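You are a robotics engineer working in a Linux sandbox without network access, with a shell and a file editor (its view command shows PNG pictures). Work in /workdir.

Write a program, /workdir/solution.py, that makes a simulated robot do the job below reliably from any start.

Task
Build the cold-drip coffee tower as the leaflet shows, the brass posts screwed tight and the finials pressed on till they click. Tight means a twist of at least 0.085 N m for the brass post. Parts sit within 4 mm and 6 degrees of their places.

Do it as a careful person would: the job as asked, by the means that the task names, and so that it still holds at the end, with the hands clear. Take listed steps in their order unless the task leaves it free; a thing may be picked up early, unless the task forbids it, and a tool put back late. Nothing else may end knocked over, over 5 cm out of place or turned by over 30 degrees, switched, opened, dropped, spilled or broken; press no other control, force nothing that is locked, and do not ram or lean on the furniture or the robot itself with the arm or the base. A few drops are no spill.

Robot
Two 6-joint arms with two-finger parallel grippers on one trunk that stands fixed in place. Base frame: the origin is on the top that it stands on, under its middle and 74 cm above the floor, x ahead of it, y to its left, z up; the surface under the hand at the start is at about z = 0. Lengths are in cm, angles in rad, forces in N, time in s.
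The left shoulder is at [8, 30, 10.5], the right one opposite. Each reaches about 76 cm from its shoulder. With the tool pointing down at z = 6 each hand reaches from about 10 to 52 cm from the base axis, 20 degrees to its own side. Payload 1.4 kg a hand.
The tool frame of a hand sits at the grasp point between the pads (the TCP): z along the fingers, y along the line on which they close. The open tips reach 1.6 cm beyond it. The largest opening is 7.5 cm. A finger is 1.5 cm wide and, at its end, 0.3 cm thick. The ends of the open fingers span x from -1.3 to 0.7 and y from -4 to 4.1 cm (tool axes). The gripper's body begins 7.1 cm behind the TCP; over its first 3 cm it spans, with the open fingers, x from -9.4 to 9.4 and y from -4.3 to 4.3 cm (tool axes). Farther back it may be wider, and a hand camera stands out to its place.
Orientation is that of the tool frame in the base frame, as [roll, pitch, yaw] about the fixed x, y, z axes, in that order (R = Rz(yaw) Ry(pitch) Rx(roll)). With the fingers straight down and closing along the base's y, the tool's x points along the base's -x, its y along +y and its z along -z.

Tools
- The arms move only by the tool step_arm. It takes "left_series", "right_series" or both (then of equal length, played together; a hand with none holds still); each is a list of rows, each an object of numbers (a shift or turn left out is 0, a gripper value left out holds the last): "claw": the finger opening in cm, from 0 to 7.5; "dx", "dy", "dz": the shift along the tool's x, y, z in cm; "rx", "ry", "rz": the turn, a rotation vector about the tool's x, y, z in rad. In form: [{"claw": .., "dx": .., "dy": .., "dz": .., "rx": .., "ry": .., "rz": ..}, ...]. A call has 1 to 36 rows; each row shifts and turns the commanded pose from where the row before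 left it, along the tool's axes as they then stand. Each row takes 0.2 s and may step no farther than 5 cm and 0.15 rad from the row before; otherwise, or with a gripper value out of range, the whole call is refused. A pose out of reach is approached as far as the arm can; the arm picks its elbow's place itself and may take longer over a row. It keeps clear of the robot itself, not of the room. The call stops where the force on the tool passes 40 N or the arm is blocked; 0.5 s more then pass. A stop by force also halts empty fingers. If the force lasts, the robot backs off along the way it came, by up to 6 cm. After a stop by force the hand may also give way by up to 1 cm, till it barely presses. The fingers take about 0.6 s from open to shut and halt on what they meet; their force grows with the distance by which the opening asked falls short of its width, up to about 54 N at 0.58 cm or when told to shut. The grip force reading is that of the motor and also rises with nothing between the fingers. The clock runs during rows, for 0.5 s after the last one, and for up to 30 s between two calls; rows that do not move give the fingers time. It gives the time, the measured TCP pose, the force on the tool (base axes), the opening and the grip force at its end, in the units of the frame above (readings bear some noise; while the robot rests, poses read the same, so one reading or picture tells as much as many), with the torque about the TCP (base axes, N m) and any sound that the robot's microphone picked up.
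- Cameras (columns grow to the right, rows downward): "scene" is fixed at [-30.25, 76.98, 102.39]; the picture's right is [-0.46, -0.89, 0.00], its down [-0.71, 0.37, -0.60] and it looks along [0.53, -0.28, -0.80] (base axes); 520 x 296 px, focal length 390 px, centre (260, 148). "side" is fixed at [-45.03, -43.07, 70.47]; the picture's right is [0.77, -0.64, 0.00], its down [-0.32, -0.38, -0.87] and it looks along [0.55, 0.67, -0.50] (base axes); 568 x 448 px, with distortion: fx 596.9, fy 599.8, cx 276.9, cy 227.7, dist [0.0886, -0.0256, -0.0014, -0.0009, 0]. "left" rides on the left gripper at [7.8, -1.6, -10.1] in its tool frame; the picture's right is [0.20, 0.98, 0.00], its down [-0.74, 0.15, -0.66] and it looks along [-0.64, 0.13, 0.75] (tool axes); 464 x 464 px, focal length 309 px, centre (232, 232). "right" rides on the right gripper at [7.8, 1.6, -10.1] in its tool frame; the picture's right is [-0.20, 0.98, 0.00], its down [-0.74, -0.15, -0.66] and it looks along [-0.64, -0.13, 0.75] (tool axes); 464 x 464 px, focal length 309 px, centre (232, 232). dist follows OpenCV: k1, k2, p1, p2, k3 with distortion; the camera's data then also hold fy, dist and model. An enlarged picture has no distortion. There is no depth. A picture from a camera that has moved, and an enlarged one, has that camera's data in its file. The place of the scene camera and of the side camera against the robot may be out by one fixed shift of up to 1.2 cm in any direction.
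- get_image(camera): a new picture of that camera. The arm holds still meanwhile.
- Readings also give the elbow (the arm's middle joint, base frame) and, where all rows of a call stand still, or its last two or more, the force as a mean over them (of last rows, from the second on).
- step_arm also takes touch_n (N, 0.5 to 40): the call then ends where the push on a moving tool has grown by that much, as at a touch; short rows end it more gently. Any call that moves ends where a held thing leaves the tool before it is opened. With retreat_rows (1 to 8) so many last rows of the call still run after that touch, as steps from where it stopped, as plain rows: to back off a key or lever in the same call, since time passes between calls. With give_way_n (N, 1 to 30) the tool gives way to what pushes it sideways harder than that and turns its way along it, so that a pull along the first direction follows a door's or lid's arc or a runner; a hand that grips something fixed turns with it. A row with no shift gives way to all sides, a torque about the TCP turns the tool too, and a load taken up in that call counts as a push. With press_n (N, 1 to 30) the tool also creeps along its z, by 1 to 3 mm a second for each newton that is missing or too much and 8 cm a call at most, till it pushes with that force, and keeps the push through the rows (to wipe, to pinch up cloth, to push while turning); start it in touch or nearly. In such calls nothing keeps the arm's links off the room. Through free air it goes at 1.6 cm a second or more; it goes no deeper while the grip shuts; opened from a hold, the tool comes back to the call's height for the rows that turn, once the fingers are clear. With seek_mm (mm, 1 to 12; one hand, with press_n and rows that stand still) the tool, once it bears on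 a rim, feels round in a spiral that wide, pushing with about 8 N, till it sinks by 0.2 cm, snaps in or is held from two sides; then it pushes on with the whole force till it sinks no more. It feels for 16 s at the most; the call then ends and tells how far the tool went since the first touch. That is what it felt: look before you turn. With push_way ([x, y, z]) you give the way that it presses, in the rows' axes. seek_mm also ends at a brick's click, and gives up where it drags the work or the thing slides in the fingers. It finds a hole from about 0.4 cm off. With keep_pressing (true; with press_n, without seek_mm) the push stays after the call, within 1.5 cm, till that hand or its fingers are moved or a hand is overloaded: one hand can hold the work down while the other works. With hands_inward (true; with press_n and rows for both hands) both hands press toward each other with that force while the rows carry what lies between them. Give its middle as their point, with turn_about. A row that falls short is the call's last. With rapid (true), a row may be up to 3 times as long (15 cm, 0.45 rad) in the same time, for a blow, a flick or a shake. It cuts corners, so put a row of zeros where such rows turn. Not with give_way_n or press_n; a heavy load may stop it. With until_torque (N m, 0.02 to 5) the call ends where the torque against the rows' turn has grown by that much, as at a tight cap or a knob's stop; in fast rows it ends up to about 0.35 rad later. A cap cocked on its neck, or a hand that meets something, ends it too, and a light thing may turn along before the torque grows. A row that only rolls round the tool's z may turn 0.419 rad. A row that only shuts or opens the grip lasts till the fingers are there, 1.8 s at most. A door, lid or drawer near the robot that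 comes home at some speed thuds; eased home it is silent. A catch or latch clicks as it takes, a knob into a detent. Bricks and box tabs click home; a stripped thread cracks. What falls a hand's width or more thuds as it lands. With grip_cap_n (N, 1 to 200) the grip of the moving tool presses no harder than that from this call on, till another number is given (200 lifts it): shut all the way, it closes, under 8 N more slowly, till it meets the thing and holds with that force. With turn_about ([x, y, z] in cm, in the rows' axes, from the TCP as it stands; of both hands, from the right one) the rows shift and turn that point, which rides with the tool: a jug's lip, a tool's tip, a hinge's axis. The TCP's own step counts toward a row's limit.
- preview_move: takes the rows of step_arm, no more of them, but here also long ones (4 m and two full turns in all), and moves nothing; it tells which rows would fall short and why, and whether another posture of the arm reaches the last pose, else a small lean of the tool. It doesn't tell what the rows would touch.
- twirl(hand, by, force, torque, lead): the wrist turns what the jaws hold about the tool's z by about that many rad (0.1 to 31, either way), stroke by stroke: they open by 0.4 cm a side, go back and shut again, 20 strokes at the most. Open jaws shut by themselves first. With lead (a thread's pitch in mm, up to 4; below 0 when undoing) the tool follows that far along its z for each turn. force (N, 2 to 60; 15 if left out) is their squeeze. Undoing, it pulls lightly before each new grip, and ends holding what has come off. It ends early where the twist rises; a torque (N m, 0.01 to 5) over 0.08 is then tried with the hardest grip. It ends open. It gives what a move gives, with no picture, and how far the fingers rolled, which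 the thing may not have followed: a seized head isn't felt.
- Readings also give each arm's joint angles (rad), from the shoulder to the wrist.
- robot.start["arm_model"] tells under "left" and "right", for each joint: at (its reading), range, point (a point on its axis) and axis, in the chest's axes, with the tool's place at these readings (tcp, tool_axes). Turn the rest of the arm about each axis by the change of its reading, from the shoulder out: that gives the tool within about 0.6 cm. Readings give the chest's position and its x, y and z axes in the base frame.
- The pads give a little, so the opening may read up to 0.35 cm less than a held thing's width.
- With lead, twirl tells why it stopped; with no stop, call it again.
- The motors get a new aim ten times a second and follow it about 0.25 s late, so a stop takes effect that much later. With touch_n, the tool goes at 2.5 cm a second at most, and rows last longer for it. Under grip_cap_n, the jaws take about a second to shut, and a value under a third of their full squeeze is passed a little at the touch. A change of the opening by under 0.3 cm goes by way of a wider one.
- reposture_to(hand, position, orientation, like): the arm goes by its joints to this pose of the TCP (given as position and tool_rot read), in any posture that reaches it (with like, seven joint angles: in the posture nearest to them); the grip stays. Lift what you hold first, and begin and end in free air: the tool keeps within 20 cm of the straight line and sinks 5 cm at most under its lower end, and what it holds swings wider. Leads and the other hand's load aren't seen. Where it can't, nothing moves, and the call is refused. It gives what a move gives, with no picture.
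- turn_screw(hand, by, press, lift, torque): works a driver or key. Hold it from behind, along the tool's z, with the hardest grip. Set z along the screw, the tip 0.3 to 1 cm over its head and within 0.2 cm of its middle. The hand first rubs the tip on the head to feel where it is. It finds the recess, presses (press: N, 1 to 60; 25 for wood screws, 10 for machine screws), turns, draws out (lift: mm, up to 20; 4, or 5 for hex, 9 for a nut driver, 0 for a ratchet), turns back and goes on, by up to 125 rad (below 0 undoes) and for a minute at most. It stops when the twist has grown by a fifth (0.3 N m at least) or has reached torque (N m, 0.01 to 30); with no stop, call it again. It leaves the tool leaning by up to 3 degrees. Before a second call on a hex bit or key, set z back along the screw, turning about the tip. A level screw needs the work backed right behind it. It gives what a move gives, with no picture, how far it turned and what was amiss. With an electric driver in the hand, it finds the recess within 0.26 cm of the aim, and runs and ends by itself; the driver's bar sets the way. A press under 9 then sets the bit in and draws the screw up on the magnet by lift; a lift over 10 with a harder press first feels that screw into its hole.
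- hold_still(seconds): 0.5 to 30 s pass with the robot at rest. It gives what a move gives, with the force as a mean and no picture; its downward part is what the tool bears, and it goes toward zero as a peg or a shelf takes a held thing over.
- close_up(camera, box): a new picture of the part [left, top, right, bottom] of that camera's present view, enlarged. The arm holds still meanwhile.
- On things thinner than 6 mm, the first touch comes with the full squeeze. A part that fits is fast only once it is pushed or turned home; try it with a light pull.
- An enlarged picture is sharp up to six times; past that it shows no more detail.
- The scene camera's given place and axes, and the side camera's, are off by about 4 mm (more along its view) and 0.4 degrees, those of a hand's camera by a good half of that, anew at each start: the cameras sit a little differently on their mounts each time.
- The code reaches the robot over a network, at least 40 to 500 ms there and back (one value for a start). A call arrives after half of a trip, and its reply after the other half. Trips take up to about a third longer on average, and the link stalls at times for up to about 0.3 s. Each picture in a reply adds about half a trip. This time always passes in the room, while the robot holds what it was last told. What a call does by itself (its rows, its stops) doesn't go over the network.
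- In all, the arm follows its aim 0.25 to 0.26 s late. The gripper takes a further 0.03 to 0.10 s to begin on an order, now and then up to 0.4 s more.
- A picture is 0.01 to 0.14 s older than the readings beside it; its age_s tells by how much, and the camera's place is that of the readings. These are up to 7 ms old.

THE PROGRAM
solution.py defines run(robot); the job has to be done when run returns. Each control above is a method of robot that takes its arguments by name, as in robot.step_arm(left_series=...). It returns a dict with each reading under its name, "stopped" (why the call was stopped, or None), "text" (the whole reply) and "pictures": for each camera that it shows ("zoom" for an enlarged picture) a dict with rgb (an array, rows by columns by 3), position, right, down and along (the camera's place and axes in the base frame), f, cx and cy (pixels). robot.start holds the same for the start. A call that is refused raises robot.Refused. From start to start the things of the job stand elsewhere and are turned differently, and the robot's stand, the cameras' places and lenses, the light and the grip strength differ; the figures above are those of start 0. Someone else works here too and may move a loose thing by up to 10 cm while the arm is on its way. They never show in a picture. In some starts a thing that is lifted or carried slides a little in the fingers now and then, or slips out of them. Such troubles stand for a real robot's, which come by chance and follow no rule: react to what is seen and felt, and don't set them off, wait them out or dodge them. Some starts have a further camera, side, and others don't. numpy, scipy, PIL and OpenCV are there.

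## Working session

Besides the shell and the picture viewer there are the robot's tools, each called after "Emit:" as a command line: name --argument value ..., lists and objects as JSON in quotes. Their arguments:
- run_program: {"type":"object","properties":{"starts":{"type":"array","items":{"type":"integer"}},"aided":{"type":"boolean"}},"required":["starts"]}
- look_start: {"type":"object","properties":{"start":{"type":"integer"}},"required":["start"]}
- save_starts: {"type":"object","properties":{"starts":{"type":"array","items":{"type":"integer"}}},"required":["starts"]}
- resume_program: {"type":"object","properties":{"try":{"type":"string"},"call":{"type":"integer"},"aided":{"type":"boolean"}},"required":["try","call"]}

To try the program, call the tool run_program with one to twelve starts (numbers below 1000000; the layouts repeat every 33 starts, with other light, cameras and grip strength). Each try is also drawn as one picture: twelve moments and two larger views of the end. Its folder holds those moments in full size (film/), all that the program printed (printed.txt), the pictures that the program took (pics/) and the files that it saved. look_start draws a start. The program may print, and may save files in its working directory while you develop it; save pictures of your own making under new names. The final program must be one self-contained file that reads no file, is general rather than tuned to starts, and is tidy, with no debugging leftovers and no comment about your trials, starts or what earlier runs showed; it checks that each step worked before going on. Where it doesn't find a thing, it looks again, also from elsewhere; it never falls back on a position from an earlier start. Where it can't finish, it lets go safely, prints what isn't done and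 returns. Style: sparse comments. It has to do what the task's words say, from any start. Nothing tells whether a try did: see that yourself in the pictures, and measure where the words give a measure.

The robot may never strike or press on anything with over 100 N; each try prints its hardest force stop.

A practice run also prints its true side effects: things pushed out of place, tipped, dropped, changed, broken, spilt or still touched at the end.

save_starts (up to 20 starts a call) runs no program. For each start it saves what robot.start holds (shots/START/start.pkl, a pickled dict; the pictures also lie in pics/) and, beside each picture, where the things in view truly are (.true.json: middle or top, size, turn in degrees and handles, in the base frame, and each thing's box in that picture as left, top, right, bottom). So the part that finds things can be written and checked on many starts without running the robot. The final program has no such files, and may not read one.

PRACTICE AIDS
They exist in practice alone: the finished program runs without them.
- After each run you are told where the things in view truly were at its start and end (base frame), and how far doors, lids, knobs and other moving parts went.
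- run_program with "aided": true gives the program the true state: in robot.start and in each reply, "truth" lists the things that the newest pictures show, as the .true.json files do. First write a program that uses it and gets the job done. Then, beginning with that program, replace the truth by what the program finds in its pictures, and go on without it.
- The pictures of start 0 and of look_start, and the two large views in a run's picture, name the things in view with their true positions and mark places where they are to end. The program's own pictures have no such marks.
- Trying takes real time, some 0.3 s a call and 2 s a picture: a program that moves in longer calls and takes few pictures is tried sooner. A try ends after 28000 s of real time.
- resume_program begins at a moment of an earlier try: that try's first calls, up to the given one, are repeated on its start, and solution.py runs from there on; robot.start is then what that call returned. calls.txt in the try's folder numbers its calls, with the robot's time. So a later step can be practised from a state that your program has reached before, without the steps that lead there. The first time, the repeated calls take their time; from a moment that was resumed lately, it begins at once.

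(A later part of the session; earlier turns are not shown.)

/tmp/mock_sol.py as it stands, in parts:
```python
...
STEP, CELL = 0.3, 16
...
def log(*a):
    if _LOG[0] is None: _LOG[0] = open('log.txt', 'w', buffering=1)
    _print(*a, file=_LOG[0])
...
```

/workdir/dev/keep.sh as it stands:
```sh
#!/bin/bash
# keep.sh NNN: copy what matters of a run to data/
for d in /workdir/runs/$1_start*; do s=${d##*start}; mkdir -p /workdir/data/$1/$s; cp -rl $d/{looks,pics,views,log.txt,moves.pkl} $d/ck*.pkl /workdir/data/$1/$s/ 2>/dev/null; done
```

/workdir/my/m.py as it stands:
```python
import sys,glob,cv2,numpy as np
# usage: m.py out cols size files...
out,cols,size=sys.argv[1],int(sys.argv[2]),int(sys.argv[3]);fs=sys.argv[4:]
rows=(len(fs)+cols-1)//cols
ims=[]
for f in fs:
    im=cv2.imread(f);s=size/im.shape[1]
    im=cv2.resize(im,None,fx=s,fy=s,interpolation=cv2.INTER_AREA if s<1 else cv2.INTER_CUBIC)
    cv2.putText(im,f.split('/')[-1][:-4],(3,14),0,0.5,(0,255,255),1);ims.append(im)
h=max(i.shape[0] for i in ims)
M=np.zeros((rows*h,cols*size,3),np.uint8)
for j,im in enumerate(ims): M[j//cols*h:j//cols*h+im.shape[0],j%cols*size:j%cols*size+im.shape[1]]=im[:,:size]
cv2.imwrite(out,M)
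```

Emit:
run_program --starts '[13,14,15,16,17,18,19,20,21,22,23,24]' --aided true

```text
start 13: the program ran to its end; ended at 677 s after 308 calls; force stops 0; side effects: none; picture: runs/023_start13/film.png
truly, at the start (base frame, cm): tall glass beaker middle [30.0, 21.4, 3.7], turned -138.0 degrees; beaker collar middle [49.2, 7.9, 0.9], turned 4.0 degrees; narrow coffee glass middle [64.1, 23.1, 3.3], turned -50.0 degrees; stemmed steel filter middle [17.4, 29.1, 1.9], turned -56.0 degrees; steel drip spreader middle [35.2, -1.5, 0.9], turned 7.0 degrees; wide water glass middle [12.9, 17.9, 3.6], turned -123.0 degrees; wooden water lid middle [21.5, 0.1, 0.9], turned -80.0 degrees; brass drip valve middle [25.6, 72.5, 5.8], turned -88.0 degrees; round deck middle [40.8, 56.8, 1.9], turned -88.0 degrees; round deck middle [40.2, 73.8, 1.9], turned -88.0 degrees; black post middle [23.3, 54.9, 6.3], turned -88.0 degrees; black post middle [23.1, 60.4, 6.3], turned -88.0 degrees; black post middle [23.0, 65.9, 6.3], turned -88.0 degrees; brass post middle [28.9, 55.1, 6.7], turned -88.0 degrees; brass finial middle [40.4, 24.9, 1.1], turned -109.0 degrees; brass post middle [28.7, 60.6, 6.7], turned -88.0 degrees
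truly, at the end (base frame, cm): tall glass beaker middle [36.4, 37.0, 4.9], turned -120.0 degrees; beaker collar middle [36.4, 36.9, 8.8], turned 70.0 degrees; narrow coffee glass middle [36.3, 36.8, 14.3], turned -33.0 degrees; stemmed steel filter middle [12.3, 35.2, 1.9], turned -54.0 degrees; steel drip spreader middle [35.2, -1.5, 0.9], turned 7.0 degrees; wide water glass middle [12.9, 17.9, 3.6], turned -123.0 degrees; wooden water lid middle [21.5, 0.1, 0.9], turned -80.0 degrees; brass drip valve middle [25.6, 72.5, 5.8], turned -88.0 degrees; round deck middle [36.4, 36.9, 12.1], turned -90.0 degrees; round deck middle [40.2, 73.8, 1.9], turned -88.0 degrees; black post middle [23.3, 54.9, 6.3], turned -88.0 degrees; black post middle [23.1, 60.4, 6.3], turned -88.0 degrees; black post middle [23.0, 65.9, 6.3], turned -88.0 degrees; brass post middle [42.0, 37.0, 8.3], turned -97.0 degrees; brass finial middle [40.4, 24.9, 1.1], turned -109.0 degrees; brass post middle [33.7, 41.7, 8.3], turned -128.0 degrees
Stopped: no way to carry the filter
steps 7 calls 308 pics 77 cpu 63

start 14: the program ran to its end; ended at 1229 s after 713 calls; force stops 0; side effects: none; picture: runs/023_start14/film.png
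truly, at the start (base frame, cm): tall glass beaker middle [42.3, -1.9, 3.7], turned 118.0 degrees; beaker collar middle [13.6, -9.6, 0.9], turned -100.0 degrees; narrow coffee glass middle [11.4, 6.4, 3.3], turned 170.0 degrees; stemmed steel filter middle [51.1, -13.6, 1.9], turned 55.0 degrees; steel drip spreader middle [33.7, -18.2, 0.9], turned 115.0 degrees; wide water glass middle [51.9, 5.6, 3.6], turned 35.0 degrees; wooden water lid middle [32.3, -1.6, 0.9], turned -33.0 degrees; round deck middle [41.2, 38.8, 1.9], turned -96.0 degrees; round deck middle [43.0, 55.7, 1.9], turned -96.0 degrees; black post middle [22.2, 33.6, 6.3], turned -75.0 degrees; black post middle [20.8, 38.9, 6.3], turned -75.0 degrees; black post middle [19.4, 44.3, 6.3], turned -75.0 degrees; brass post middle [27.6, 35.1, 6.7], turned -75.0 degrees; brass finial middle [48.0, 15.5, 1.1], turned 44.0 degrees; brass post middle [26.2, 40.4, 6.7], turned -75.0 degrees; brass finial middle [19.1, 25.1, 1.1], turned 81.0 degrees
truly, at the end (base frame, cm): tall glass beaker middle [36.3, 17.0, 4.9], turned 156.0 degrees; beaker collar middle [36.2, 17.1, 8.8], turned -64.0 degrees; narrow coffee glass middle [36.2, 17.0, 14.3], turned -136.0 degrees; stemmed steel filter middle [36.1, 17.1, 14.9], turned 60.0 degrees; steel drip spreader middle [36.1, 17.0, 17.8], turned 163.0 degrees; wide water glass middle [51.9, 5.6, 3.6], turned 35.0 degrees; wooden water lid middle [32.3, -1.6, 0.9], turned -33.0 degrees; brass drip valve middle [20.4, 51.3, 5.8], turned -75.0 degrees; round deck middle [36.3, 17.0, 12.1], turned -90.0 degrees; round deck middle [36.5, 16.9, 21.9], turned 150.0 degrees; black post middle [41.9, 16.9, 18.1], turned -141.0 degrees; black post middle [33.7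, 12.2, 18.1], turned -149.0 degrees; black post middle [33.7, 21.7, 18.1], turned -166.0 degrees; brass post middle [41.9, 17.0, 8.3], turned -106.0 degrees; brass finial middle [16.7, 1.6, 1.1], turned 12.0 degrees; brass post middle [33.7, 12.2, 8.3], turned -138.0 degrees
Stopped: the tower is not where it was
steps 13 calls 713 pics 208 cpu 134

start 15: the program ran to its end; ended at 1144 s after 664 calls; force stops 0; side effects: none; picture: runs/023_start15/film.png
truly, at the start (base frame, cm): tall glass beaker middle [37.6, -14.7, 3.7], turned 21.0 degrees; beaker collar middle [21.6, 20.4, 0.9], turned 67.0 degrees; narrow coffee glass middle [26.6, -15.9, 3.3], turned -179.0 degrees; stemmed steel filter middle [0.1, 15.3, 1.9], turned -109.0 degrees; steel drip spreader middle [0.1, -13.9, 0.9], turned 64.0 degrees; wide water glass middle [24.4, 7.4, 3.6], turned 159.0 degrees; wooden water lid middle [18.1, -7.3, 0.9], turned -70.0 degrees; brass drip valve middle [53.0, 44.8, 5.8], turned -129.0 degrees; round deck middle [55.8, 22.0, 1.9], turned -130.0 degrees; round deck middle [66.8, 34.9, 1.9], turned -130.0 degrees; black post middle [39.8, 32.9, 6.3], turned -129.0 degrees; black post middle [43.3, 37.2, 6.3], turned -129.0 degrees; black post middle [46.7, 41.5, 6.3], turned -129.0 degrees; brass post middle [44.2, 29.4, 6.7], turned -129.0 degrees; brass finial middle [36.5, -2.7, 1.1], turned -179.0 degrees; brass post middle [47.6, 33.7, 6.7], turned -129.0 degrees
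truly, at the end (base frame, cm): tall glass beaker middle [37.8, 14.6, 4.9], turned 108.0 degrees; beaker collar middle [37.8, 14.6, 8.8], turned 28.0 degrees; narrow coffee glass middle [37.7, 14.5, 14.3], turned -140.0 degrees; stemmed steel filter middle [37.6, 14.5, 14.9], turned -46.0 degrees; steel drip spreader middle [37.6, 14.5, 17.8], turned -167.0 degrees; wide water glass middle [37.9, 14.5, 24.4], turned -180.0 degrees; wooden water lid middle [38.0, 14.5, 28.2], turned -26.0 degrees; brass drip valve middle [38.0, 14.5, 25.8], turned -177.0 degrees; round deck middle [37.9, 14.5, 12.1], turned -135.0 degrees; round deck middle [37.8, 14.6, 21.9], turned -136.0 degrees; black post middle [41.7, 10.6, 18.1], turned -159.0 degrees; black post middle [39.3, 19.9, 18.1], turned -154.0 degrees; black post middle [32.6, 13.1, 18.1], turned -172.0 degrees; brass post middle [41.7, 10.6, 8.3], turned -129.0 degrees; brass finial middle [39.3, 19.9, 23.6], turned -153.0 degrees; brass post middle [39.3, 19.8, 8.3], turned -128.0 degrees
steps 19 calls 664 pics 152 cpu 89

start 16: the program ran to its end; ended at 773 s after 321 calls; force stops 0; side effects: none; picture: runs/023_start16/film.png
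truly, at the start (base frame, cm): tall glass beaker middle [35.2, -13.0, 3.7], turned -7.0 degrees; beaker collar middle [15.1, -8.9, 0.9], turned 150.0 degrees; narrow coffee glass middle [58.1, -19.3, 3.3], turned -88.0 degrees; stemmed steel filter middle [14.6, -33.2, 1.9], turned 39.0 degrees; steel drip spreader middle [53.6, -30.1, 0.9], turned 49.0 degrees; wide water glass middle [5.0, -15.5, 3.6], turned -41.0 degrees; wooden water lid middle [25.8, -7.5, 0.9], turned -130.0 degrees; brass drip valve middle [28.9, 37.8, 5.8], turned -94.0 degrees; round deck middle [43.7, 26.0, 1.9], turned -90.0 degrees; round deck middle [43.7, 43.0, 1.9], turned -90.0 degrees; black post middle [24.8, 20.6, 6.3], turned -94.0 degrees; black post middle [25.2, 26.0, 6.3], turned -94.0 degrees; black post middle [25.6, 31.5, 6.3], turned -94.0 degrees; brass post middle [30.4, 20.2, 6.7], turned -94.0 degrees; brass finial middle [43.1, -5.6, 1.1], turned -58.0 degrees; brass post middle [30.8, 25.6, 6.7], turned -94.0 degrees
truly, at the end (base frame, cm): tall glass beaker middle [36.6, 7.0, 4.9], turned 101.0 degrees; beaker collar middle [36.5, 7.1, 8.8], turned -173.0 degrees; narrow coffee glass middle [36.5, 6.9, 14.3], turned -46.0 degrees; stemmed steel filter middle [14.6, -33.2, 1.9], turned 39.0 degrees; steel drip spreader middle [53.6, -30.1, 0.9], turned 49.0 degrees; wide water glass middle [5.0, -15.5, 3.6], turned -41.0 degrees; wooden water lid middle [25.8, -7.5, 0.9], turned -130.0 degrees; brass drip valve middle [28.9, 37.8, 5.8], turned -94.0 degrees; round deck middle [36.6, 6.9, 12.1], turned -90.0 degrees; round deck middle [43.7, 43.0, 1.9], turned -90.0 degrees; black post middle [24.8, 20.6, 6.3], turned -94.0 degrees; black post middle [25.2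, 26.0, 6.3], turned -94.0 degrees; black post middle [25.6, 31.5, 6.3], turned -94.0 degrees; brass post middle [33.8, 11.8, 8.3], turned -102.0 degrees; brass finial middle [43.1, -5.6, 1.1], turned -58.0 degrees; brass post middle [33.8, 2.2, 8.3], turned -126.0 degrees
Stopped: no way to carry the filter
steps 7 calls 321 pics 69 cpu 66

start 17: the program ran to its end; ended at 1102 s after 593 calls; force stops 0; side effects: none; picture: runs/023_start17/film.png
truly, at the start (base frame, cm): tall glass beaker middle [52.0, 16.5, 3.7], turned 117.0 degrees; beaker collar middle [13.1, 16.0, 0.9], turned 65.0 degrees; narrow coffee glass middle [41.1, 9.7, 3.3], turned 24.0 degrees; stemmed steel filter middle [11.4, 5.6, 1.9], turned 98.0 degrees; steel drip spreader middle [40.2, -9.5, 0.9], turned 161.0 degrees; wide water glass middle [16.7, -12.0, 3.6], turned 48.0 degrees; wooden water lid middle [25.9, -0.8, 0.9], turned -29.0 degrees; brass drip valve middle [22.2, 58.5, 5.8], turned -105.0 degrees; round deck middle [42.3, 46.4, 1.9], turned -91.0 degrees; round deck middle [42.5, 63.4, 1.9], turned -91.0 degrees; black post middle [16.3, 47.6, 6.3], turned -105.0 degrees; black post middle [17.8, 52.9, 6.3], turned -105.0 degrees; brass post middle [20.3, 40.8, 6.7], turned -105.0 degrees; brass finial middle [48.2, 36.2, 1.1], turned 37.0 degrees; brass finial middle [26.0, 9.5, 1.1], turned -139.0 degrees; brass post middle [23.2, 51.5, 6.7], turned -105.0 degrees
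truly, at the end (base frame, cm): tall glass beaker middle [36.4, 26.9, 4.9], turned 135.0 degrees; beaker collar middle [36.4, 27.0, 8.8], turned 102.0 degrees; narrow coffee glass middle [36.2, 27.0, 14.3], turned 47.0 degrees; stemmed steel filter middle [36.1, 27.1, 14.9], turned 146.0 degrees; steel drip spreader middle [36.3, 27.0, 17.8], turned -151.0 degrees; wide water glass middle [36.4, 27.0, 24.4], turned 121.0 degrees; wooden water lid middle [36.4, 27.0, 28.2], turned 37.0 degrees; brass drip valve middle [36.4, 26.9, 25.8], turned 180.0 degrees; round deck middle [36.3, 27.0, 12.1], turned -90.0 degrees; round deck middle [36.5, 27.0, 21.9], turned -90.0 degrees; black post middle [42.0, 27.0, 18.1], turned 168.0 degrees; black post middle [33.7, 22.2, 18.1], turned 168.0 degrees; black post middle [33.7, 31.7, 18.1], turned -150.0 degrees; brass post middle [41.9, 27.0, 8.3], turned -174.0 degrees; brass finial middle [33.7, 22.2, 23.6], turned 66.0 degrees; brass post middle [33.6, 22.2, 8.3], turned 166.0 degrees
steps 19 calls 593 pics 137 cpu 80

start 18: the program ran to its end; ended at 1074 s after 609 calls; force stops 0; side effects: none; picture: runs/023_start18/film.png
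truly, at the start (base frame, cm): tall glass beaker middle [52.5, 18.1, 3.7], turned 174.0 degrees; beaker collar middle [15.1, -19.8, 0.9], turned 101.0 degrees; narrow coffee glass middle [48.7, -18.2, 3.3], turned 38.0 degrees; stemmed steel filter middle [56.6, 6.9, 1.9], turned 8.0 degrees; steel drip spreader middle [27.5, -23.8, 0.9], turned -111.0 degrees; wide water glass middle [15.2, -1.1, 3.6], turned 173.0 degrees; wooden water lid middle [17.4, 8.5, 0.9], turned 1.0 degrees; brass drip valve middle [28.7, 49.4, 5.8], turned -116.0 degrees; round deck middle [43.7, 36.0, 1.9], turned -90.0 degrees; round deck middle [43.7, 53.0, 1.9], turned -90.0 degrees; black post middle [18.4, 34.9, 6.3], turned -116.0 degrees; black post middle [20.8, 39.9, 6.3], turned -116.0 degrees; black post middle [23.3, 44.8, 6.3], turned -116.0 degrees; brass post middle [23.4, 32.4, 6.7], turned -116.0 degrees; brass finial middle [11.5, 19.9, 1.1], turned -41.0 degrees; brass post middle [25.8, 37.4, 6.7], turned -116.0 degrees
truly, at the end (base frame, cm): tall glass beaker middle [36.3, 17.0, 4.9], turned -150.0 degrees; narrow coffee glass middle [36.3, 16.9, 14.3], turned 81.0 degrees; stemmed steel filter middle [36.2, 17.0, 14.9], turned -39.0 degrees; steel drip spreader middle [36.2, 16.9, 17.8], turned -69.0 degrees; wide water glass middle [36.3, 16.9, 24.4], turned -120.0 degrees; wooden water lid middle [36.3, 16.8, 28.2], turned 25.0 degrees; brass drip valve middle [36.4, 16.9, 25.8], turned 174.0 degrees; round deck middle [36.4, 16.9, 12.1], turned -90.0 degrees; round deck middle [36.4, 16.9, 21.9], turned 150.0 degrees; black post middle [33.7, 21.7, 18.1], turned 174.0 degrees; black post middle [42.0, 17.0, 18.1], turned 168.0 degrees; black post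 middle [33.7, 12.2, 18.1], turned -180.0 degrees; brass post middle [33.7, 12.3, 8.3], turned -122.0 degrees; brass finial middle [33.7, 21.7, 23.6], turned -29.0 degrees; brass post middle [41.9, 17.0, 8.3], turned -180.0 degrees; brass finial middle [42.0, 17.0, 23.6], turned 126.0 degrees
steps 19 calls 609 pics 148 cpu 88

start 19: the program ran to its end; ended at 1439 s after 698 calls; force stops 0; side effects: none; picture: runs/023_start19/film.png
truly, at the start (base frame, cm): tall glass beaker middle [54.7, -14.5, 3.7], turned -147.0 degrees; beaker collar middle [27.6, -28.2, 0.9], turned -91.0 degrees; narrow coffee glass middle [28.4, -35.2, 3.3], turned -86.0 degrees; stemmed steel filter middle [61.5, -41.9, 1.9], turned -57.0 degrees; steel drip spreader middle [14.5, -45.0, 0.9], turned -89.0 degrees; wide water glass middle [36.4, -31.9, 3.6], turned 168.0 degrees; wooden water lid middle [28.6, -55.3, 0.9], turned 70.0 degrees; brass drip valve middle [24.3, 20.5, 5.8], turned -92.0 degrees; round deck middle [42.5, 10.5, 1.9], turned -81.0 degrees; round deck middle [39.9, 27.3, 1.9], turned -81.0 degrees; black post middle [20.8, 3.2, 6.3], turned -92.0 degrees; black post middle [21.0, 8.7, 6.3], turned -92.0 degrees; black post middle [21.3, 14.2, 6.3], turned -92.0 degrees; brass post middle [26.4, 2.9, 6.7], turned -92.0 degrees; brass finial middle [22.0, -22.9, 1.1], turned 23.0 degrees; brass post middle [26.6, 8.4, 6.7], turned -92.0 degrees
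truly, at the end (base frame, cm): tall glass beaker middle [36.5, -12.9, 4.9], turned -171.0 degrees; beaker collar middle [36.4, -12.9, 8.8], turned -151.0 degrees; narrow coffee glass middle [36.3, -13.1, 14.4], turned -45.0 degrees; stemmed steel filter middle [36.2, -13.1, 14.9], turned -15.0 degrees; steel drip spreader middle [36.2, -13.1, 17.8], turned 31.0 degrees; wide water glass middle [36.6, -12.9, 24.5], turned -144.0 degrees; wooden water lid middle [36.6, -12.9, 28.2], turned 148.0 degrees; brass drip valve middle [36.7, -12.9, 25.9], turned -129.0 degrees; round deck middle [36.4, -13.0, 12.2], turned -90.0 degrees; round deck middle [36.5, -12.9, 22.0], turned -90.0 degrees; black post middle [41.9, -13.0, 18.2], turned -132.0 degrees; black post middle [33.7, -8.2, 18.1], turned -132.0 degrees; black post middle [33.7, -17.7, 18.1], turned -140.0 degrees; brass post middle [41.9, -13.0, 8.4], turned 109.0 degrees; brass finial middle [33.6, -8.2, 23.6], turned 5.0 degrees; brass post middle [33.7, -17.8, 8.3], turned -138.0 degrees
steps 19 calls 698 pics 159 cpu 94

start 20: the program ran to its end; ended at 1140 s after 645 calls; force stops 3, the hardest at 44 N; side effects: none; picture: runs/023_start20/film.png
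truly, at the start (base frame, cm): tall glass beaker middle [63.7, -5.5, 3.7], turned -56.0 degrees; beaker collar middle [12.7, 9.8, 0.9], turned 175.0 degrees; narrow coffee glass middle [24.4, -9.6, 3.3], turned 71.0 degrees; stemmed steel filter middle [31.4, 0.9, 1.9], turned -112.0 degrees; steel drip spreader middle [5.7, -14.4, 0.9], turned -9.0 degrees; wide water glass middle [46.8, -4.8, 3.6], turned 7.0 degrees; wooden water lid middle [10.1, -4.6, 0.9], turned -170.0 degrees; brass drip valve middle [28.7, 54.0, 5.8], turned -87.0 degrees; round deck middle [43.7, 36.0, 1.9], turned -90.0 degrees; round deck middle [43.7, 53.0, 1.9], turned -90.0 degrees; black post middle [26.7, 36.4, 6.3], turned -87.0 degrees; black post middle [26.4, 41.9, 6.3], turned -87.0 degrees; black post middle [26.2, 47.4, 6.3], turned -87.0 degrees; brass post middle [32.2, 36.7, 6.7], turned -87.0 degrees; brass finial middle [12.9, 18.4, 1.1], turned 140.0 degrees; brass post middle [32.0, 42.2, 6.7], turned -87.0 degrees
truly, at the end (base frame, cm): tall glass beaker middle [36.3, 17.0, 4.9], turned 48.0 degrees; beaker collar middle [36.3, 17.0, 8.8], turned -113.0 degrees; narrow coffee glass middle [36.3, 17.0, 14.3], turned 112.0 degrees; stemmed steel filter middle [36.1, 16.9, 14.9], turned -76.0 degrees; steel drip spreader middle [36.2, 17.0, 17.8], turned 75.0 degrees; wide water glass middle [46.8, -4.8, 3.6], turned 7.0 degrees; wooden water lid middle [10.1, -4.6, 0.9], turned -170.0 degrees; brass drip valve middle [28.7, 54.0, 5.8], turned -87.0 degrees; round deck middle [36.4, 17.0, 12.1], turned -90.0 degrees; round deck middle [36.4, 17.0, 21.9], turned -90.0 degrees; black post middle [33.7, 12.2, 18.1], turned -151.0 degrees; black post middle [42.0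, 16.9, 18.1], turned -126.0 degrees; black post middle [33.6, 21.8, 18.1], turned -150.0 degrees; brass post middle [41.9, 17.0, 8.3], turned 122.0 degrees; brass finial middle [33.7, 12.2, 23.6], turned -100.0 degrees; brass post middle [33.6, 12.3, 8.3], turned -149.0 degrees
Stopped: the finial is not where it was
steps 15 calls 645 pics 190 cpu 111

start 21: the program ran to its end; ended at 1726 s after 782 calls; force stops 0; side effects: none; picture: runs/023_start21/film.png
truly, at the start (base frame, cm): tall glass beaker middle [51.1, -17.3, 3.7], turned 5.0 degrees; beaker collar middle [15.1, -12.7, 0.9], turned -109.0 degrees; narrow coffee glass middle [35.9, -50.2, 3.3], turned -73.0 degrees; stemmed steel filter middle [4.7, -44.1, 1.9], turned -97.0 degrees; steel drip spreader middle [29.7, -23.7, 0.9], turned -171.0 degrees; wide water glass middle [32.6, -34.7, 3.6], turned 80.0 degrees; wooden water lid middle [44.7, -33.3, 0.9], turned -54.0 degrees; brass drip valve middle [23.6, 27.4, 5.8], turned -87.0 degrees; round deck middle [38.7, 12.6, 1.9], turned -92.0 degrees; round deck middle [39.4, 29.6, 1.9], turned -92.0 degrees; black post middle [21.8, 9.8, 6.3], turned -87.0 degrees; black post middle [21.4, 15.3, 6.3], turned -87.0 degrees; black post middle [21.1, 20.8, 6.3], turned -87.0 degrees; brass post middle [27.4, 10.1, 6.7], turned -87.0 degrees; brass finial middle [13.4, -20.8, 1.1], turned 42.0 degrees; brass post middle [27.0, 15.6, 6.7], turned -87.0 degrees
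truly, at the end (base frame, cm): tall glass beaker middle [31.6, -7.9, 4.9], turned -25.0 degrees; beaker collar middle [31.7, -7.9, 8.8], turned -150.0 degrees; narrow coffee glass middle [31.5, -8.2, 14.3], turned 0.0 degrees; stemmed steel filter middle [31.4, -8.2, 14.9], turned 84.0 degrees; steel drip spreader middle [31.4, -8.2, 17.8], turned -134.0 degrees; wide water glass middle [32.6, -34.7, 3.6], turned 80.0 degrees; wooden water lid middle [44.7, -33.3, 0.9], turned -54.0 degrees; brass drip valve middle [23.6, 27.4, 5.8], turned -87.0 degrees; round deck middle [31.6, -8.0, 12.1], turned -90.0 degrees; round deck middle [39.4, 29.6, 1.9], turned -92.0 degrees; black post middle [37.0, -8.0, 18.2], turned -120.0 degrees; black post middle [32.7, 7.0, 0.8], turned 164.0 degrees; black post middle [28.7, -3.2, 18.1], turned -54.0 degrees; brass post middle [28.8, -12.7, 8.3], turned -127.0 degrees; brass finial middle [13.4, -20.8, 1.1], turned 42.0 degrees; brass post middle [28.8, -3.2, 8.3], turned -120.0 degrees
File "solution.py", line 2099, in f
    if s.n > CFG['calls'] or s.pics > CFG['pics'] or time.process_time() - _T0[0] > CFG['cpu']: raise KeyError('dev cap')
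                                                                                                ^^^^^^^^^^^^^^^^^^^^^^^^^
KeyError: 'dev cap'

steps 11 calls 782 pics 291 cpu 188

start 22: the program ran to its end; ended at 1260 s after 641 calls; force stops 0; side effects: none; picture: runs/023_start22/film.png
truly, at the start (base frame, cm): tall glass beaker middle [18.7, -21.2, 3.7], turned 111.0 degrees; beaker collar middle [17.1, 21.2, 0.9], turned 142.0 degrees; narrow coffee glass middle [59.6, -3.5, 3.3], turned 146.0 degrees; stemmed steel filter middle [26.8, 1.2, 1.9], turned -58.0 degrees; steel drip spreader middle [32.2, -27.3, 0.9], turned 14.0 degrees; wide water glass middle [44.9, -4.9, 3.6], turned 141.0 degrees; wooden water lid middle [33.9, -13.9, 0.9], turned 56.0 degrees; brass drip valve middle [24.2, 49.5, 5.8], turned -99.0 degrees; round deck middle [42.5, 41.4, 1.9], turned -81.0 degrees; round deck middle [39.9, 58.1, 1.9], turned -81.0 degrees; black post middle [18.5, 32.7, 6.3], turned -99.0 degrees; black post middle [19.4, 38.1, 6.3], turned -99.0 degrees; black post middle [20.3, 43.5, 6.3], turned -99.0 degrees; brass post middle [24.1, 31.8, 6.7], turned -99.0 degrees; brass finial middle [50.2, 28.8, 1.1], turned 68.0 degrees; brass post middle [25.0, 37.2, 6.7], turned -99.0 degrees
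truly, at the end (base frame, cm): tall glass beaker middle [18.7, -21.2, 3.7], turned 111.0 degrees; beaker collar middle [17.1, 21.2, 0.9], turned 142.0 degrees; narrow coffee glass middle [59.6, -3.5, 3.3], turned 146.0 degrees; stemmed steel filter middle [26.8, 1.2, 1.9], turned -58.0 degrees; steel drip spreader middle [32.2, -27.3, 0.9], turned 14.0 degrees; wide water glass middle [44.9, -4.9, 3.6], turned 141.0 degrees; wooden water lid middle [33.9, -13.9, 0.9], turned 56.0 degrees; brass drip valve middle [24.2, 49.5, 5.8], turned -99.0 degrees; round deck middle [42.5, 41.4, 1.9], turned -81.0 degrees; round deck middle [39.9, 58.1, 1.9], turned -81.0 degrees; black post middle [18.5, 32.7, 6.3], turned -99.0 degrees; black post middle [19.4, 38.1, 6.3], turned -99.0 degrees; black post middle [20.3, 43.5, 6.3], turned -99.0 degrees; brass post middle [33.7, 12.2, 8.3], turned -177.0 degrees; brass finial middle [50.2, 28.8, 1.1], turned 68.0 degrees; brass post middle [33.3, 3.8, 0.9], turned -113.0 degrees
File "solution.py", line 2099, in f
    if s.n > CFG['calls'] or s.pics > CFG['pics'] or time.process_time() - _T0[0] > CFG['cpu']: raise KeyError('dev cap')
                                                                                                ^^^^^^^^^^^^^^^^^^^^^^^^^
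KeyError: 'dev cap'

steps 2 calls 641 pics 291 cpu 150

start 23: the program ran to its end; ended at 1050 s after 606 calls; force stops 0; side effects: none; picture: runs/023_start23/film.png
truly, at the start (base frame, cm): tall glass beaker middle [52.2, 13.6, 3.7], turned -20.0 degrees; beaker collar middle [36.9, -9.0, 0.9], turned -173.0 degrees; narrow coffee glass middle [50.5, 0.3, 3.3], turned -90.0 degrees; stemmed steel filter middle [21.0, 16.6, 1.9], turned 133.0 degrees; steel drip spreader middle [12.4, -9.5, 0.9], turned -10.0 degrees; wide water glass middle [28.3, -0.9, 3.6], turned 88.0 degrees; wooden water lid middle [27.9, -17.7, 0.9], turned -5.0 degrees; brass drip valve middle [26.6, 49.2, 5.8], turned -108.0 degrees; round deck middle [42.8, 35.0, 1.9], turned -87.0 degrees; round deck middle [42.0, 52.0, 1.9], turned -87.0 degrees; black post middle [18.5, 33.5, 6.3], turned -108.0 degrees; black post middle [20.2, 38.7, 6.3], turned -108.0 degrees; black post middle [21.9, 44.0, 6.3], turned -108.0 degrees; brass post middle [23.8, 31.8, 6.7], turned -108.0 degrees; brass finial middle [21.0, 24.6, 1.1], turned -92.0 degrees; brass post middle [25.5, 37.0, 6.7], turned -108.0 degrees
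truly, at the end (base frame, cm): tall glass beaker middle [36.6, 16.9, 4.9], turned -15.0 degrees; beaker collar middle [36.5, 17.0, 8.8], turned 175.0 degrees; narrow coffee glass middle [36.4, 17.1, 14.3], turned -78.0 degrees; stemmed steel filter middle [36.2, 17.1, 14.9], turned 109.0 degrees; steel drip spreader middle [36.3, 17.0, 17.8], turned 49.0 degrees; wide water glass middle [36.6, 17.0, 24.4], turned 136.0 degrees; wooden water lid middle [36.5, 17.0, 28.2], turned 42.0 degrees; brass drip valve middle [36.6, 17.0, 25.8], turned -180.0 degrees; round deck middle [36.5, 17.0, 12.1], turned -90.0 degrees; round deck middle [36.6, 17.0, 21.9], turned -90.0 degrees; black post middle [33.8, 21.8, 18.1], turned -180.0 degrees; black post middle [42.1, 17.0, 18.1], turned -180.0 degrees; black post middle [33.8, 12.2, 18.1], turned 168.0 degrees; brass post middle [33.7, 21.8, 8.3], turned -150.0 degrees; brass finial middle [33.8, 12.2, 23.6], turned -177.0 degrees; brass post middle [33.7, 12.3, 8.3], turned -164.0 degrees
steps 19 calls 606 pics 146 cpu 81

start 24: the program ran to its end; ended at 1106 s after 630 calls; force stops 0; side effects: none; picture: runs/023_start24/film.png
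truly, at the start (base frame, cm): tall glass beaker middle [38.8, -0.2, 3.7], turned -173.0 degrees; beaker collar middle [37.7, -27.4, 0.9], turned 122.0 degrees; narrow coffee glass middle [56.2, 7.6, 3.3], turned 31.0 degrees; stemmed steel filter middle [31.6, -12.5, 1.9], turned 39.0 degrees; steel drip spreader middle [17.7, 15.0, 0.9], turned 122.0 degrees; wide water glass middle [17.0, -2.7, 3.6], turned 30.0 degrees; wooden water lid middle [18.3, -12.4, 0.9], turned -107.0 degrees; brass drip valve middle [28.3, 51.7, 5.8], turned -109.0 degrees; round deck middle [43.5, 38.4, 1.9], turned -93.0 degrees; round deck middle [44.5, 55.4, 1.9], turned -93.0 degrees; black post middle [19.9, 36.0, 6.3], turned -109.0 degrees; black post middle [21.7, 41.2, 6.3], turned -109.0 degrees; black post middle [23.5, 46.4, 6.3], turned -109.0 degrees; brass post middle [25.2, 34.2, 6.7], turned -109.0 degrees; brass finial middle [47.5, -4.0, 1.1], turned -95.0 degrees; brass post middle [27.0, 39.4, 6.7], turned -109.0 degrees
truly, at the end (base frame, cm): tall glass beaker middle [36.6, 17.0, 4.9], turned -100.0 degrees; beaker collar middle [36.6, 17.0, 8.8], turned 152.0 degrees; narrow coffee glass middle [36.4, 17.0, 14.3], turned 15.0 degrees; stemmed steel filter middle [36.4, 17.0, 14.9], turned 71.0 degrees; steel drip spreader middle [36.5, 17.0, 17.8], turned 118.0 degrees; wide water glass middle [36.5, 17.0, 24.4], turned 97.0 degrees; wooden water lid middle [36.5, 17.0, 28.2], turned -59.0 degrees; brass drip valve middle [36.6, 17.0, 25.8], turned -180.0 degrees; round deck middle [36.5, 17.0, 12.1], turned -89.0 degrees; round deck middle [36.6, 17.0, 21.9], turned 151.0 degrees; black post middle [33.8, 12.2, 18.1], turned 173.0 degrees; black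 post middle [42.0, 17.0, 18.1], turned 168.0 degrees; black post middle [33.7, 21.8, 18.1], turned -174.0 degrees; brass post middle [42.0, 17.1, 8.3], turned -113.0 degrees; brass finial middle [33.7, 21.8, 23.6], turned -118.0 degrees; brass post middle [33.8, 12.2, 8.3], turned -149.0 degrees
steps 19 calls 630 pics 148 cpu 83
```

```bash
cd /workdir; dev/keep.sh 023; cat > dev/sum.sh <<'EOF'
#!/bin/bash
for d in /workdir/data/$1/*/; do echo "== $(basename $d) $(grep ^END $d/log.txt)"; awk '/^STEP/{st=$2} /^##/{k=st" "substr($0,4,100); sub(/; trying again/,"",k); c[k]++; if(c[k]==1) o[n++]=k} /leant on/{l++} /heard: /{if($0!~/snap/){match($0,/heard: [a-z, ]*/); h=h" ["st" "substr($0,RSTART+7,RLENGTH-7)"]"}} END{for(i=0;i<n&&i<7;i++) print "  ",c[o[i]]"x", o[i]; if(l||h) print "   leant",l+0,h}' $d/log.txt; done
EOF
chmod +x dev/sum.sh; dev/sum.sh 023
```

```text
== 13 END 7 calls 308 t 677.3 cpu 63
   1x 6 the narrow is not where it was
   1x 7 the filter is not where it was
   8x 7 no way to carry the filter
== 14 END 13 calls 713 t 1228.9 cpu 134
   1x 13 the finial does not sit in its place
   1x 13 the finial is not where it was
   5x 13 no way to carry the finial
   1x 13 the finial has to be taken anew
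   1x 13 the finial does not go in
   leant 0  [13 pop]
== 15 END 19 calls 664 t 1143.8 cpu 89
   3x 7 the left arm was stopped: out of reach
   1x 7 the filter has to be taken anew
== 16 END 7 calls 321 t 773.2 cpu 66
   9x 7 no way to carry the filter
== 17 END 19 calls 593 t 1102.4 cpu 80
== 18 END 19 calls 609 t 1073.8 cpu 88
== 19 END 19 calls 698 t 1438.5 cpu 94
   7x 15 the fingers missed the finial
   2x 15 the finial is not where it was
== 20 END 15 calls 645 t 1139.7 cpu 111
   1x 14 the finial slipped out of the fingers
   1x 14 the left arm was stopped: out of reach
   4x 15 the finial is not where it was
   1x 15 the left arm was stopped: stopped in row 11 (left hand): the force on the tool passed its limit at 4
   2x 15 the left arm was stopped: stopped in row 4 (left hand): the force on the tool passed its limit at 40
   1x 15 the left arm was stopped: stopped in row 3 (left hand): the arm was blocked (forearm on something ou
   1x 15 the left arm was stopped: stopped in row 4 (left hand): the arm was blocked; the commanded pose is n
   leant 3  [14 thud ]
== 21 END 11 calls 782 t 1725.0 cpu 188
   1x 3 the beaker has to be taken in another way
   1x 7 the filter is not found
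   1x 10 the black slipped out of the fingers
   3x 11 the black is not found
   leant 0  [10 thud ]
== 22 END 2 calls 641 t 1258.6 cpu 150
   1x 1 the brass does not sit in its place
   1x 2 the brass is not where it was
   6x 2 the brass is not found
== 23 END 19 calls 606 t 1050.1 cpu 81
== 24 END 19 calls 630 t 1105.9 cpu 83
   2x 2 the brass is not seen in the fingers
   1x 2 the brass has to be set down in another way
   1x 2 the brass has to be taken anew
   1x 8 the spreader slipped out of the fingers
   leant 0  [8 thud ]
```

View /workdir/runs/023_start24/film.png

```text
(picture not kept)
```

```bash
cd /workdir; cat > dev/ctx.sh <<'EOF'
#!/bin/bash
# ctx.sh RUN/S pattern before after [nth]
f=/workdir/data/$1/log.txt; n=$(grep -n "$2" $f | sed -n "${5:-1}p" | cut -d: -f1); sed -n "$((n-$3)),$((n+$4))p" $f | sed -e 's/ Tz [-0-9.]* / /' -e 's/  */ /g' | cut -c1-${W:-190}
EOF
chmod +x dev/ctx.sh; dev/ctx.sh 023/14 "does not sit" 32 12; echo ======; dev/ctx.sh 023/22 "does not sit" 50 3
```

```text
 457 t836 step l n1 claw 0.0 {'grip_cap_n': 200} [22.63, 12.06, 3.11] F [0.7, -2.4, 1.7] w 1.67 50.8 
 458 t838 step l n7 [22.81, 12.03, 12.39] F [-0.8, 1.3, -2.5] w 1.67 51.4 
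 > set_down St(l finial h23 lean40 cost2.2 at [42.24 16.91 22.38])
 459 t842 step l n17 [41.79, 16.1, 28.53] F [3.9, -2.1, 3.0] w 1.67 51.0 
 460 look left f309 cpu0.2 deckB:0.83/47 finiaH:0.79/65 blackB:0.69/14 
 held est-true [21.07 14.22 25.65] tilt est 0.6 true 0 true [21.2, 2.5, 1.1]
 461 t843 step l n1 [41.5, 16.31, 27.66] F [3.5, -1.5, 3.3] w 1.67 51.3 
 462 t844 step l n4 [41.75, 16.27, 26.9] F [2.1, -1.9, 1.8] w 1.67 50.8 
 463 look left f776 cpu0.2 deckB:0.87/18 finiaH:0.80/65 blackB:0.59/21 
 held est-true [20.98 14.29 23.99] tilt est 0.2 true 0 true [21.2, 2.5, 1.1]
 464 t846 step l n2 [41.77, 16.46, 27.07] F [2.8, -3.1, 2.0] w 1.67 50.9 
 465 look left f772 cpu0.2 deckB:0.87/18 finiaH:0.82/64 blackB:0.76/21 
 held est-true [20.96 14.45 24.18] tilt est 0.2 true 0 true [21.2, 2.5, 1.1]
 < line_up None off [ 0.06 -0. 1.76] h 1.76 tilt 0.2 cpu0.5
 466 t847 step l n4 [41.78, 16.46, 26.71] F [3.7, -3.2, 2.8] w 1.67 50.8 
 467 t848 step l n4 [41.69, 16.27, 26.36] F [3.7, -1.8, 2.4] w 1.67 50.5 
 468 t850 step l n4 [41.67, 16.24, 26.05] F [1.1, -0.9, 0.8] w 1.67 51.3 
 469 t851 step l n4 [41.68, 16.2, 25.64] F [3.3, -2.2, 4.0] w 1.67 51.0 
 470 t853 step l n4 [41.85, 16.29, 25.49] F [1.1, -1.5, 1.8] w 1.67 50.8 
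 471 t854 step l n2 [41.69, 16.38, 25.36] F [1.5, -0.8, 3.3] w 1.67 50.9 heard: snap
 < lower True off [-0. -0.02 0.05] h 0.06 tilt 0.1 cpu0.0
 > press_home left
 472 t854 step l n1 claw 3.2 [41.7, 16.37, 25.4] F [-3.3, 1.8, -3.2] w 3.19 0.1 
 473 t856 step l n4 [41.79, 16.35, 28.77] F [-3.1, 2.8, -3.7] w 3.19 0.0 
 > confirm left Part(finial [42.11 16.95 22.42] tilt 0.4) Place(finial [42.1 16.95 22.42])
 474 look left f309 cpu0.2 deckB:0.82/43 finiaB:0.56/100 
 > peek None 45
 475 t859 step l n9 [31.3, 28.56, 28.47] F [-0.6, -1.5, -0.2] w 3.19 0.1 
 476 look left f309 cpu0.3 baseB:0.96/2 deckB:0.86/18 deckB:0.88/63 narroB:0.91/22 spreaB:0.65/12 finiaB:0.52/100 blackB:0.59/61 
 > peek None 45
 477 t861 step l n5 [29.52, 32.62, 27.83] F [1.4, -0.2, 1.6] w 3.19 0.0 
 478 look left f309 cpu0.3 baseB:0.81/14 deckB:0.82/58 deckB:0.88/70 narroB:0.93/20 spreaB:0.76/28 finiaB:0.50/100 brassB:0.96/21 blackB:0.59/13 blackB:0.78/25 blackB:0.72/75 
## the finial does not sit in its place; trying again
 > carry Place(finial [42.17 16.91 22.83]) Place(finial [42.1 16.95 22.43])
 > plan Place(finial [42.17 16.91 22.83]) Place(finial [42.1 16.95 22.43])
 < plan [St(l finial h-13 lean34 cost1.3 at [42.17 16.91 22.83]) .. St(l finial h-13 lean34 cost2.3 at [42.1 16.95 22.43])] cpu0.6
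 > take St(l finial h-13 lean34 cost1.3 at [42.17 16.91 22.83])
 479 t864 step l n7 claw 3.2 [41.47, 16.46, 29.04] F [-3.9, 1.9, -4.9] w 3.19 0.2 
 480 look left f309 cpu0.3 deckB:0.86/39 blackB:0.77/11 finiaL:0.35/100 
 > lose Part(finial [42.18 16.93 22.83] tilt 0.6)
## the finial is not where it was; trying again
 > peek 
 481 t868 step l n11 [23.72, 18.16, 20.32] F [0.7, -0.7, 0.5] w 3.19 0.1 
 482 look left f309 cpu0.4 baseB:0.85/55 deckB:0.79/56 deckB:0.84/55 collaB:0.85/6 beakeB:0.88/21 narroB:0.66/19 wideL:0.73/77 spreaB:0.75/27 brassB:0.78/53 brassB:0.57/51 blackB:0.79/68 bla
 > peek 
======
 102 t247 step l n5 [34.08, 11.3, 12.65] F [-0.2, -0.4, 12.8] w 1.61 53.0 
 103 look left f772 cpu0.2 baseB:0.74/23 wideL:0.69/9 finiaL:0.79/100 brassH:0.43/32 
 held est-true [ 0.23 -0.11 2.08] tilt est 3.1 true 16 true [33.8, 11.8, 8.3]
 104 t250 step l n4 [34.42, 11.16, 12.65] F [-3.0, -0.2, 4.2] w 1.61 52.8 
 105 look left f772 cpu0.2 baseB:0.71/24 wideL:0.71/7 finiaL:0.80/100 brassH:0.44/33 
 held est-true [ 0.36 -0.14 2.05] tilt est 2.0 true 17 true [33.9, 11.8, 8.3]
 106 t252 step l n4 [34.45, 11.19, 12.6] F [-0.9, -0.3, 8.9] w 1.61 53.1 
 107 look left f772 cpu0.2 baseB:0.74/24 wideL:0.70/8 finiaL:0.81/100 brassH:0.44/33 
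 held est-true [ 0.39 -0.16 2.03] tilt est 2.0 true 17 true [33.9, 11.8, 8.3]
 108 t254 step l n4 [34.49, 11.11, 12.55] F [-1.3, 0.0, 9.7] w 1.61 53.1 
 109 look left f772 cpu0.4 baseB:0.75/24 wideL:0.69/8 finiaL:0.82/100 brassH:0.44/33 
 held est-true [ 0.35 -0.21 2.02] tilt est 1.9 true 18 true [34.0, 11.8, 8.3]
 < line_up None off [ 0.76 -0.78 1.77] h 1.90 tilt 1.9 cpu1.3
 110 t257 step l n6 [34.68, 11.07, 12.47] F [-1.2, -0.2, 9.8] w 1.61 53.2 
 < lower off [ 0.99 -0.88 1.6 ] h 1.74 tilt 2.5 cpu0.0
 111 t260 step l n14 [34.52, 11.33, 12.56] F [2.8, -2.7, 5.7] w 1.61 52.9 
 < twist None off [ 0.78 -0.54 1.66] h 1.72 tilt 1.7 cpu0.0
 112 t262 step l n5 [34.49, 11.35, 12.5] F [1.5, -2.7, 8.5] w 1.61 52.8 
 < lower off [ 0.74 -0.49 1.58] h 1.69 tilt 1.7 cpu0.0
 113 t264 step l n4 [34.51, 11.35, 12.45] F [-1.3, 0.7, 8.3] w 1.61 53.0 
 114 look left f772 cpu0.4 baseB:0.71/25 wideL:0.73/6 finiaL:0.82/100 brassH:0.40/33 
 held est-true [ 0.55 -0.35 2. ] tilt est 1.6 true 21 true [33.8, 12.2, 8.2]
 115 look left f309 cpu0.3 baseB:0.88/36 lidL:0.78/24 narroL:0.63/37 wideL:0.75/93 finiaL:0.92/100 brassH:0.51/93 brassB:0.86/100 
 held est-true [ 0.07 -0.03 0.82] tilt est 0.7 true 21 true [33.8, 12.2, 8.2]
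 116 t267 step l n4 [33.99, 11.87, 12.8] F [-0.5, -0.8, -2.7] w 1.61 52.5 
 117 look left f772 cpu0.3 baseB:0.78/25 wideL:0.79/2 finiaL:0.84/98 brassH:0.62/41 
 held est-true [ 0.44 -0.24 -0.12] tilt est 8.3 true 22 true [33.2, 12.8, 8.4]
 118 t269 step l n5 [33.25, 12.39, 14.0] F [2.2, -1.4, 0.9] w 1.61 53.1 
 119 look left f772 cpu0.4 baseB:0.83/22 wideL:0.77/13 finiaL:0.83/100 brassH:0.59/41 
 held est-true [ 0.41 -0.33 -0.1 ] tilt est 1.8 true 16 true [32.9, 13.1, 9.5]
 120 t272 step l n4 [33.29, 12.04, 14.31] F [0.6, 1.3, -1.5] w 1.61 53.5 
 121 look left f772 cpu0.4 baseB:0.83/20 wideL:0.77/15 finiaL:0.85/100 brassH:0.56/41 
 held est-true [ 0.45 -0.27 -0.02] tilt est 1.2 true 15 true [33.0, 12.8, 9.7]
 < line_up None off [-0.44 0.39 1.12] h 1.12 tilt 1.2 cpu2.0
 122 t274 step l n5 [33.27, 12.09, 13.79] F [-0.1, 0.0, 0.1] w 1.61 53.0 
 123 t276 step l n4 [33.25, 12.04, 13.32] F [2.0, -1.1, 1.4] w 1.61 53.5 
 124 t278 step l n4 [33.29, 12.05, 12.98] F [-0.2, 0.7, 0.3] w 1.61 53.1 
 125 t279 step l n4 [33.18, 12.02, 12.79] F [-0.2, 1.0, 3.1] w 1.61 52.4 
 < lower True off [-0.59 0.37 -0.28] h -0.28 tilt 1.3 cpu0.0
 126 t280 step l n1 claw 3.3 [33.43, 11.84, 12.84] F [-0.6, 0.5, 0.2] w 3.27 0.0 
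 127 t282 step l n5 [33.51, 12.05, 17.48] F [-2.8, 1.9, -2.3] w 3.27 0.1 
 > confirm left Part(brass [33.79 12.23 2.67] tilt 0.2) Place(brass [33.79 12.22 2.67])
 128 look left f309 cpu0.5 baseB:0.94/25 lidL:0.82/49 narroL:0.71/100 wideL:0.74/100 brassB:0.88/100 finiaL:0.10/100 brassB:0.03/82 
 > peek None 45
 129 t286 step l n9 [24.67, 6.54, 15.32] F [2.7, -2.3, 0.5] w 3.27 0.1 
 130 look left f309 cpu0.3 baseB:0.92/38 lidL:0.78/25 beakeL:0.78/49 narroL:0.71/82 wideL:0.84/12 spreaL:0.66/41 filteL:0.83/100 finiaL:0.78/100 brassB:0.06/100 
 > peek None 45
 131 t288 step l n5 [27.21, 10.77, 15.23] F [1.8, -2.2, 2.5] w 3.27 0.1 
 132 look left f309 cpu0.5 baseB:0.89/27 lidL:0.87/100 beakeL:0.82/38 narroL:0.69/90 wideL:0.82/60 spreaL:0.78/100 filteL:0.75/100 finiaL:0.75/100 brassB:0.96/27 brassB:0.16/100 
 > lose Part(brass [33.79 12.25 2.67] tilt 0.2)
## the brass does not sit in its place; trying again
 > peek 
 133 t293 step r n11 [23.93, -8.34, 17.99] F [0.1, 0.1, 1.0] w 7.5 0.0 
 134 look right f309 cpu0.7 baseB:0.88/82 deckL:0.83/31 deckL:0.75/23 collaL:0.76/100 wideL:0.72/10 filteL:0.81/100 finiaL:0.86/100 finiaL:0.84/100 brassL:0.75/80 blackL:0.74/100 blackL:0.58
```

```bash
cd /workdir; grep -n "^STEP 1 " data/023/22/log.txt; sed -n '/^STEP 1 /,/ 102 t247/p' data/023/22/log.txt | sed -e 's/ Tz [-0-9.]* / /' -e 's/  */ /g' | cut -c1-150 | tail -62; python my/m.py /tmp/a.png 3 460 data/023/14/views/{0474,0476,0478}.jpg data/023/22/views/{0103,0115,0121}.jpg
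```

```text
115:STEP 1 brass call 93 t 228.0 cpu 13
STEP 1 brass call 93 t 228.0 cpu 13
 > carry Place(brass [23.98 31.89 0.77]) Place(brass [33.78 12.23 2.69])
 > plan Place(brass [23.98 31.89 0.77]) Place(brass [33.78 12.23 2.69])
 < plan [St(l brass h-10 lean22 cost0.3 at [24.92 37.31 0.81]) .. St(l brass h-36 lean22 cost0.4 at [33.78 12.23 2.69])] cpu1.3
 > take St(l brass h-10 lean22 cost0.3 at [24.92 37.31 0.81])
 94 t234 step l n12 claw 4.1 [24.43, 37.5, 17.42] F [1.4, -0.2, 1.4] w 4.11 0.1 
 95 look left f309 cpu0.2 baseB:0.92/61 deckL:0.91/87 deckL:0.92/72 brassL:0.92/81 brassL:0.86/90 brassB:0.89/100 blackL:0.64/20 blackL:0.84/42 valveL
 96 t237 step l n8 [24.69, 37.6, 8.93] F [0.5, 0.6, 1.8] w 4.11 0.1 
 97 t238 step l n1 claw 0.0 {'grip_cap_n': 200} [24.69, 37.59, 8.9] F [-2.0, -2.5, 0.6] w 1.59 52.8 
 98 t240 step l n7 [24.62, 37.5, 17.19] F [-1.7, -1.2, -3.6] w 1.62 52.5 
 > set_down St(l brass h-36 lean22 cost0.4 at [33.73 12.24 2.69])
 99 t243 step l n9 [33.23, 11.98, 17.36] F [-3.0, 1.9, -3.5] w 1.62 53.3 
 100 look left f309 cpu0.3 baseB:0.94/36 lidL:0.83/58 narroL:0.63/10 wideL:0.75/100 filteL:0.81/12 finiaL:0.86/100 brassH:0.57/75 brassB:0.90/100 
 held est-true [ 0.24 -0.08 2.41] tilt est 2.7 true 4 true [33.2, 12.4, 12.8]
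 101 t246 step l n5 [32.93, 12.04, 13.21] F [2.2, -1.4, 1.5] w 1.62 52.6 
 102 t247 step l n5 [34.08, 11.3, 12.65] F [-0.2, -0.4, 12.8] w 1.61 53.0 
```

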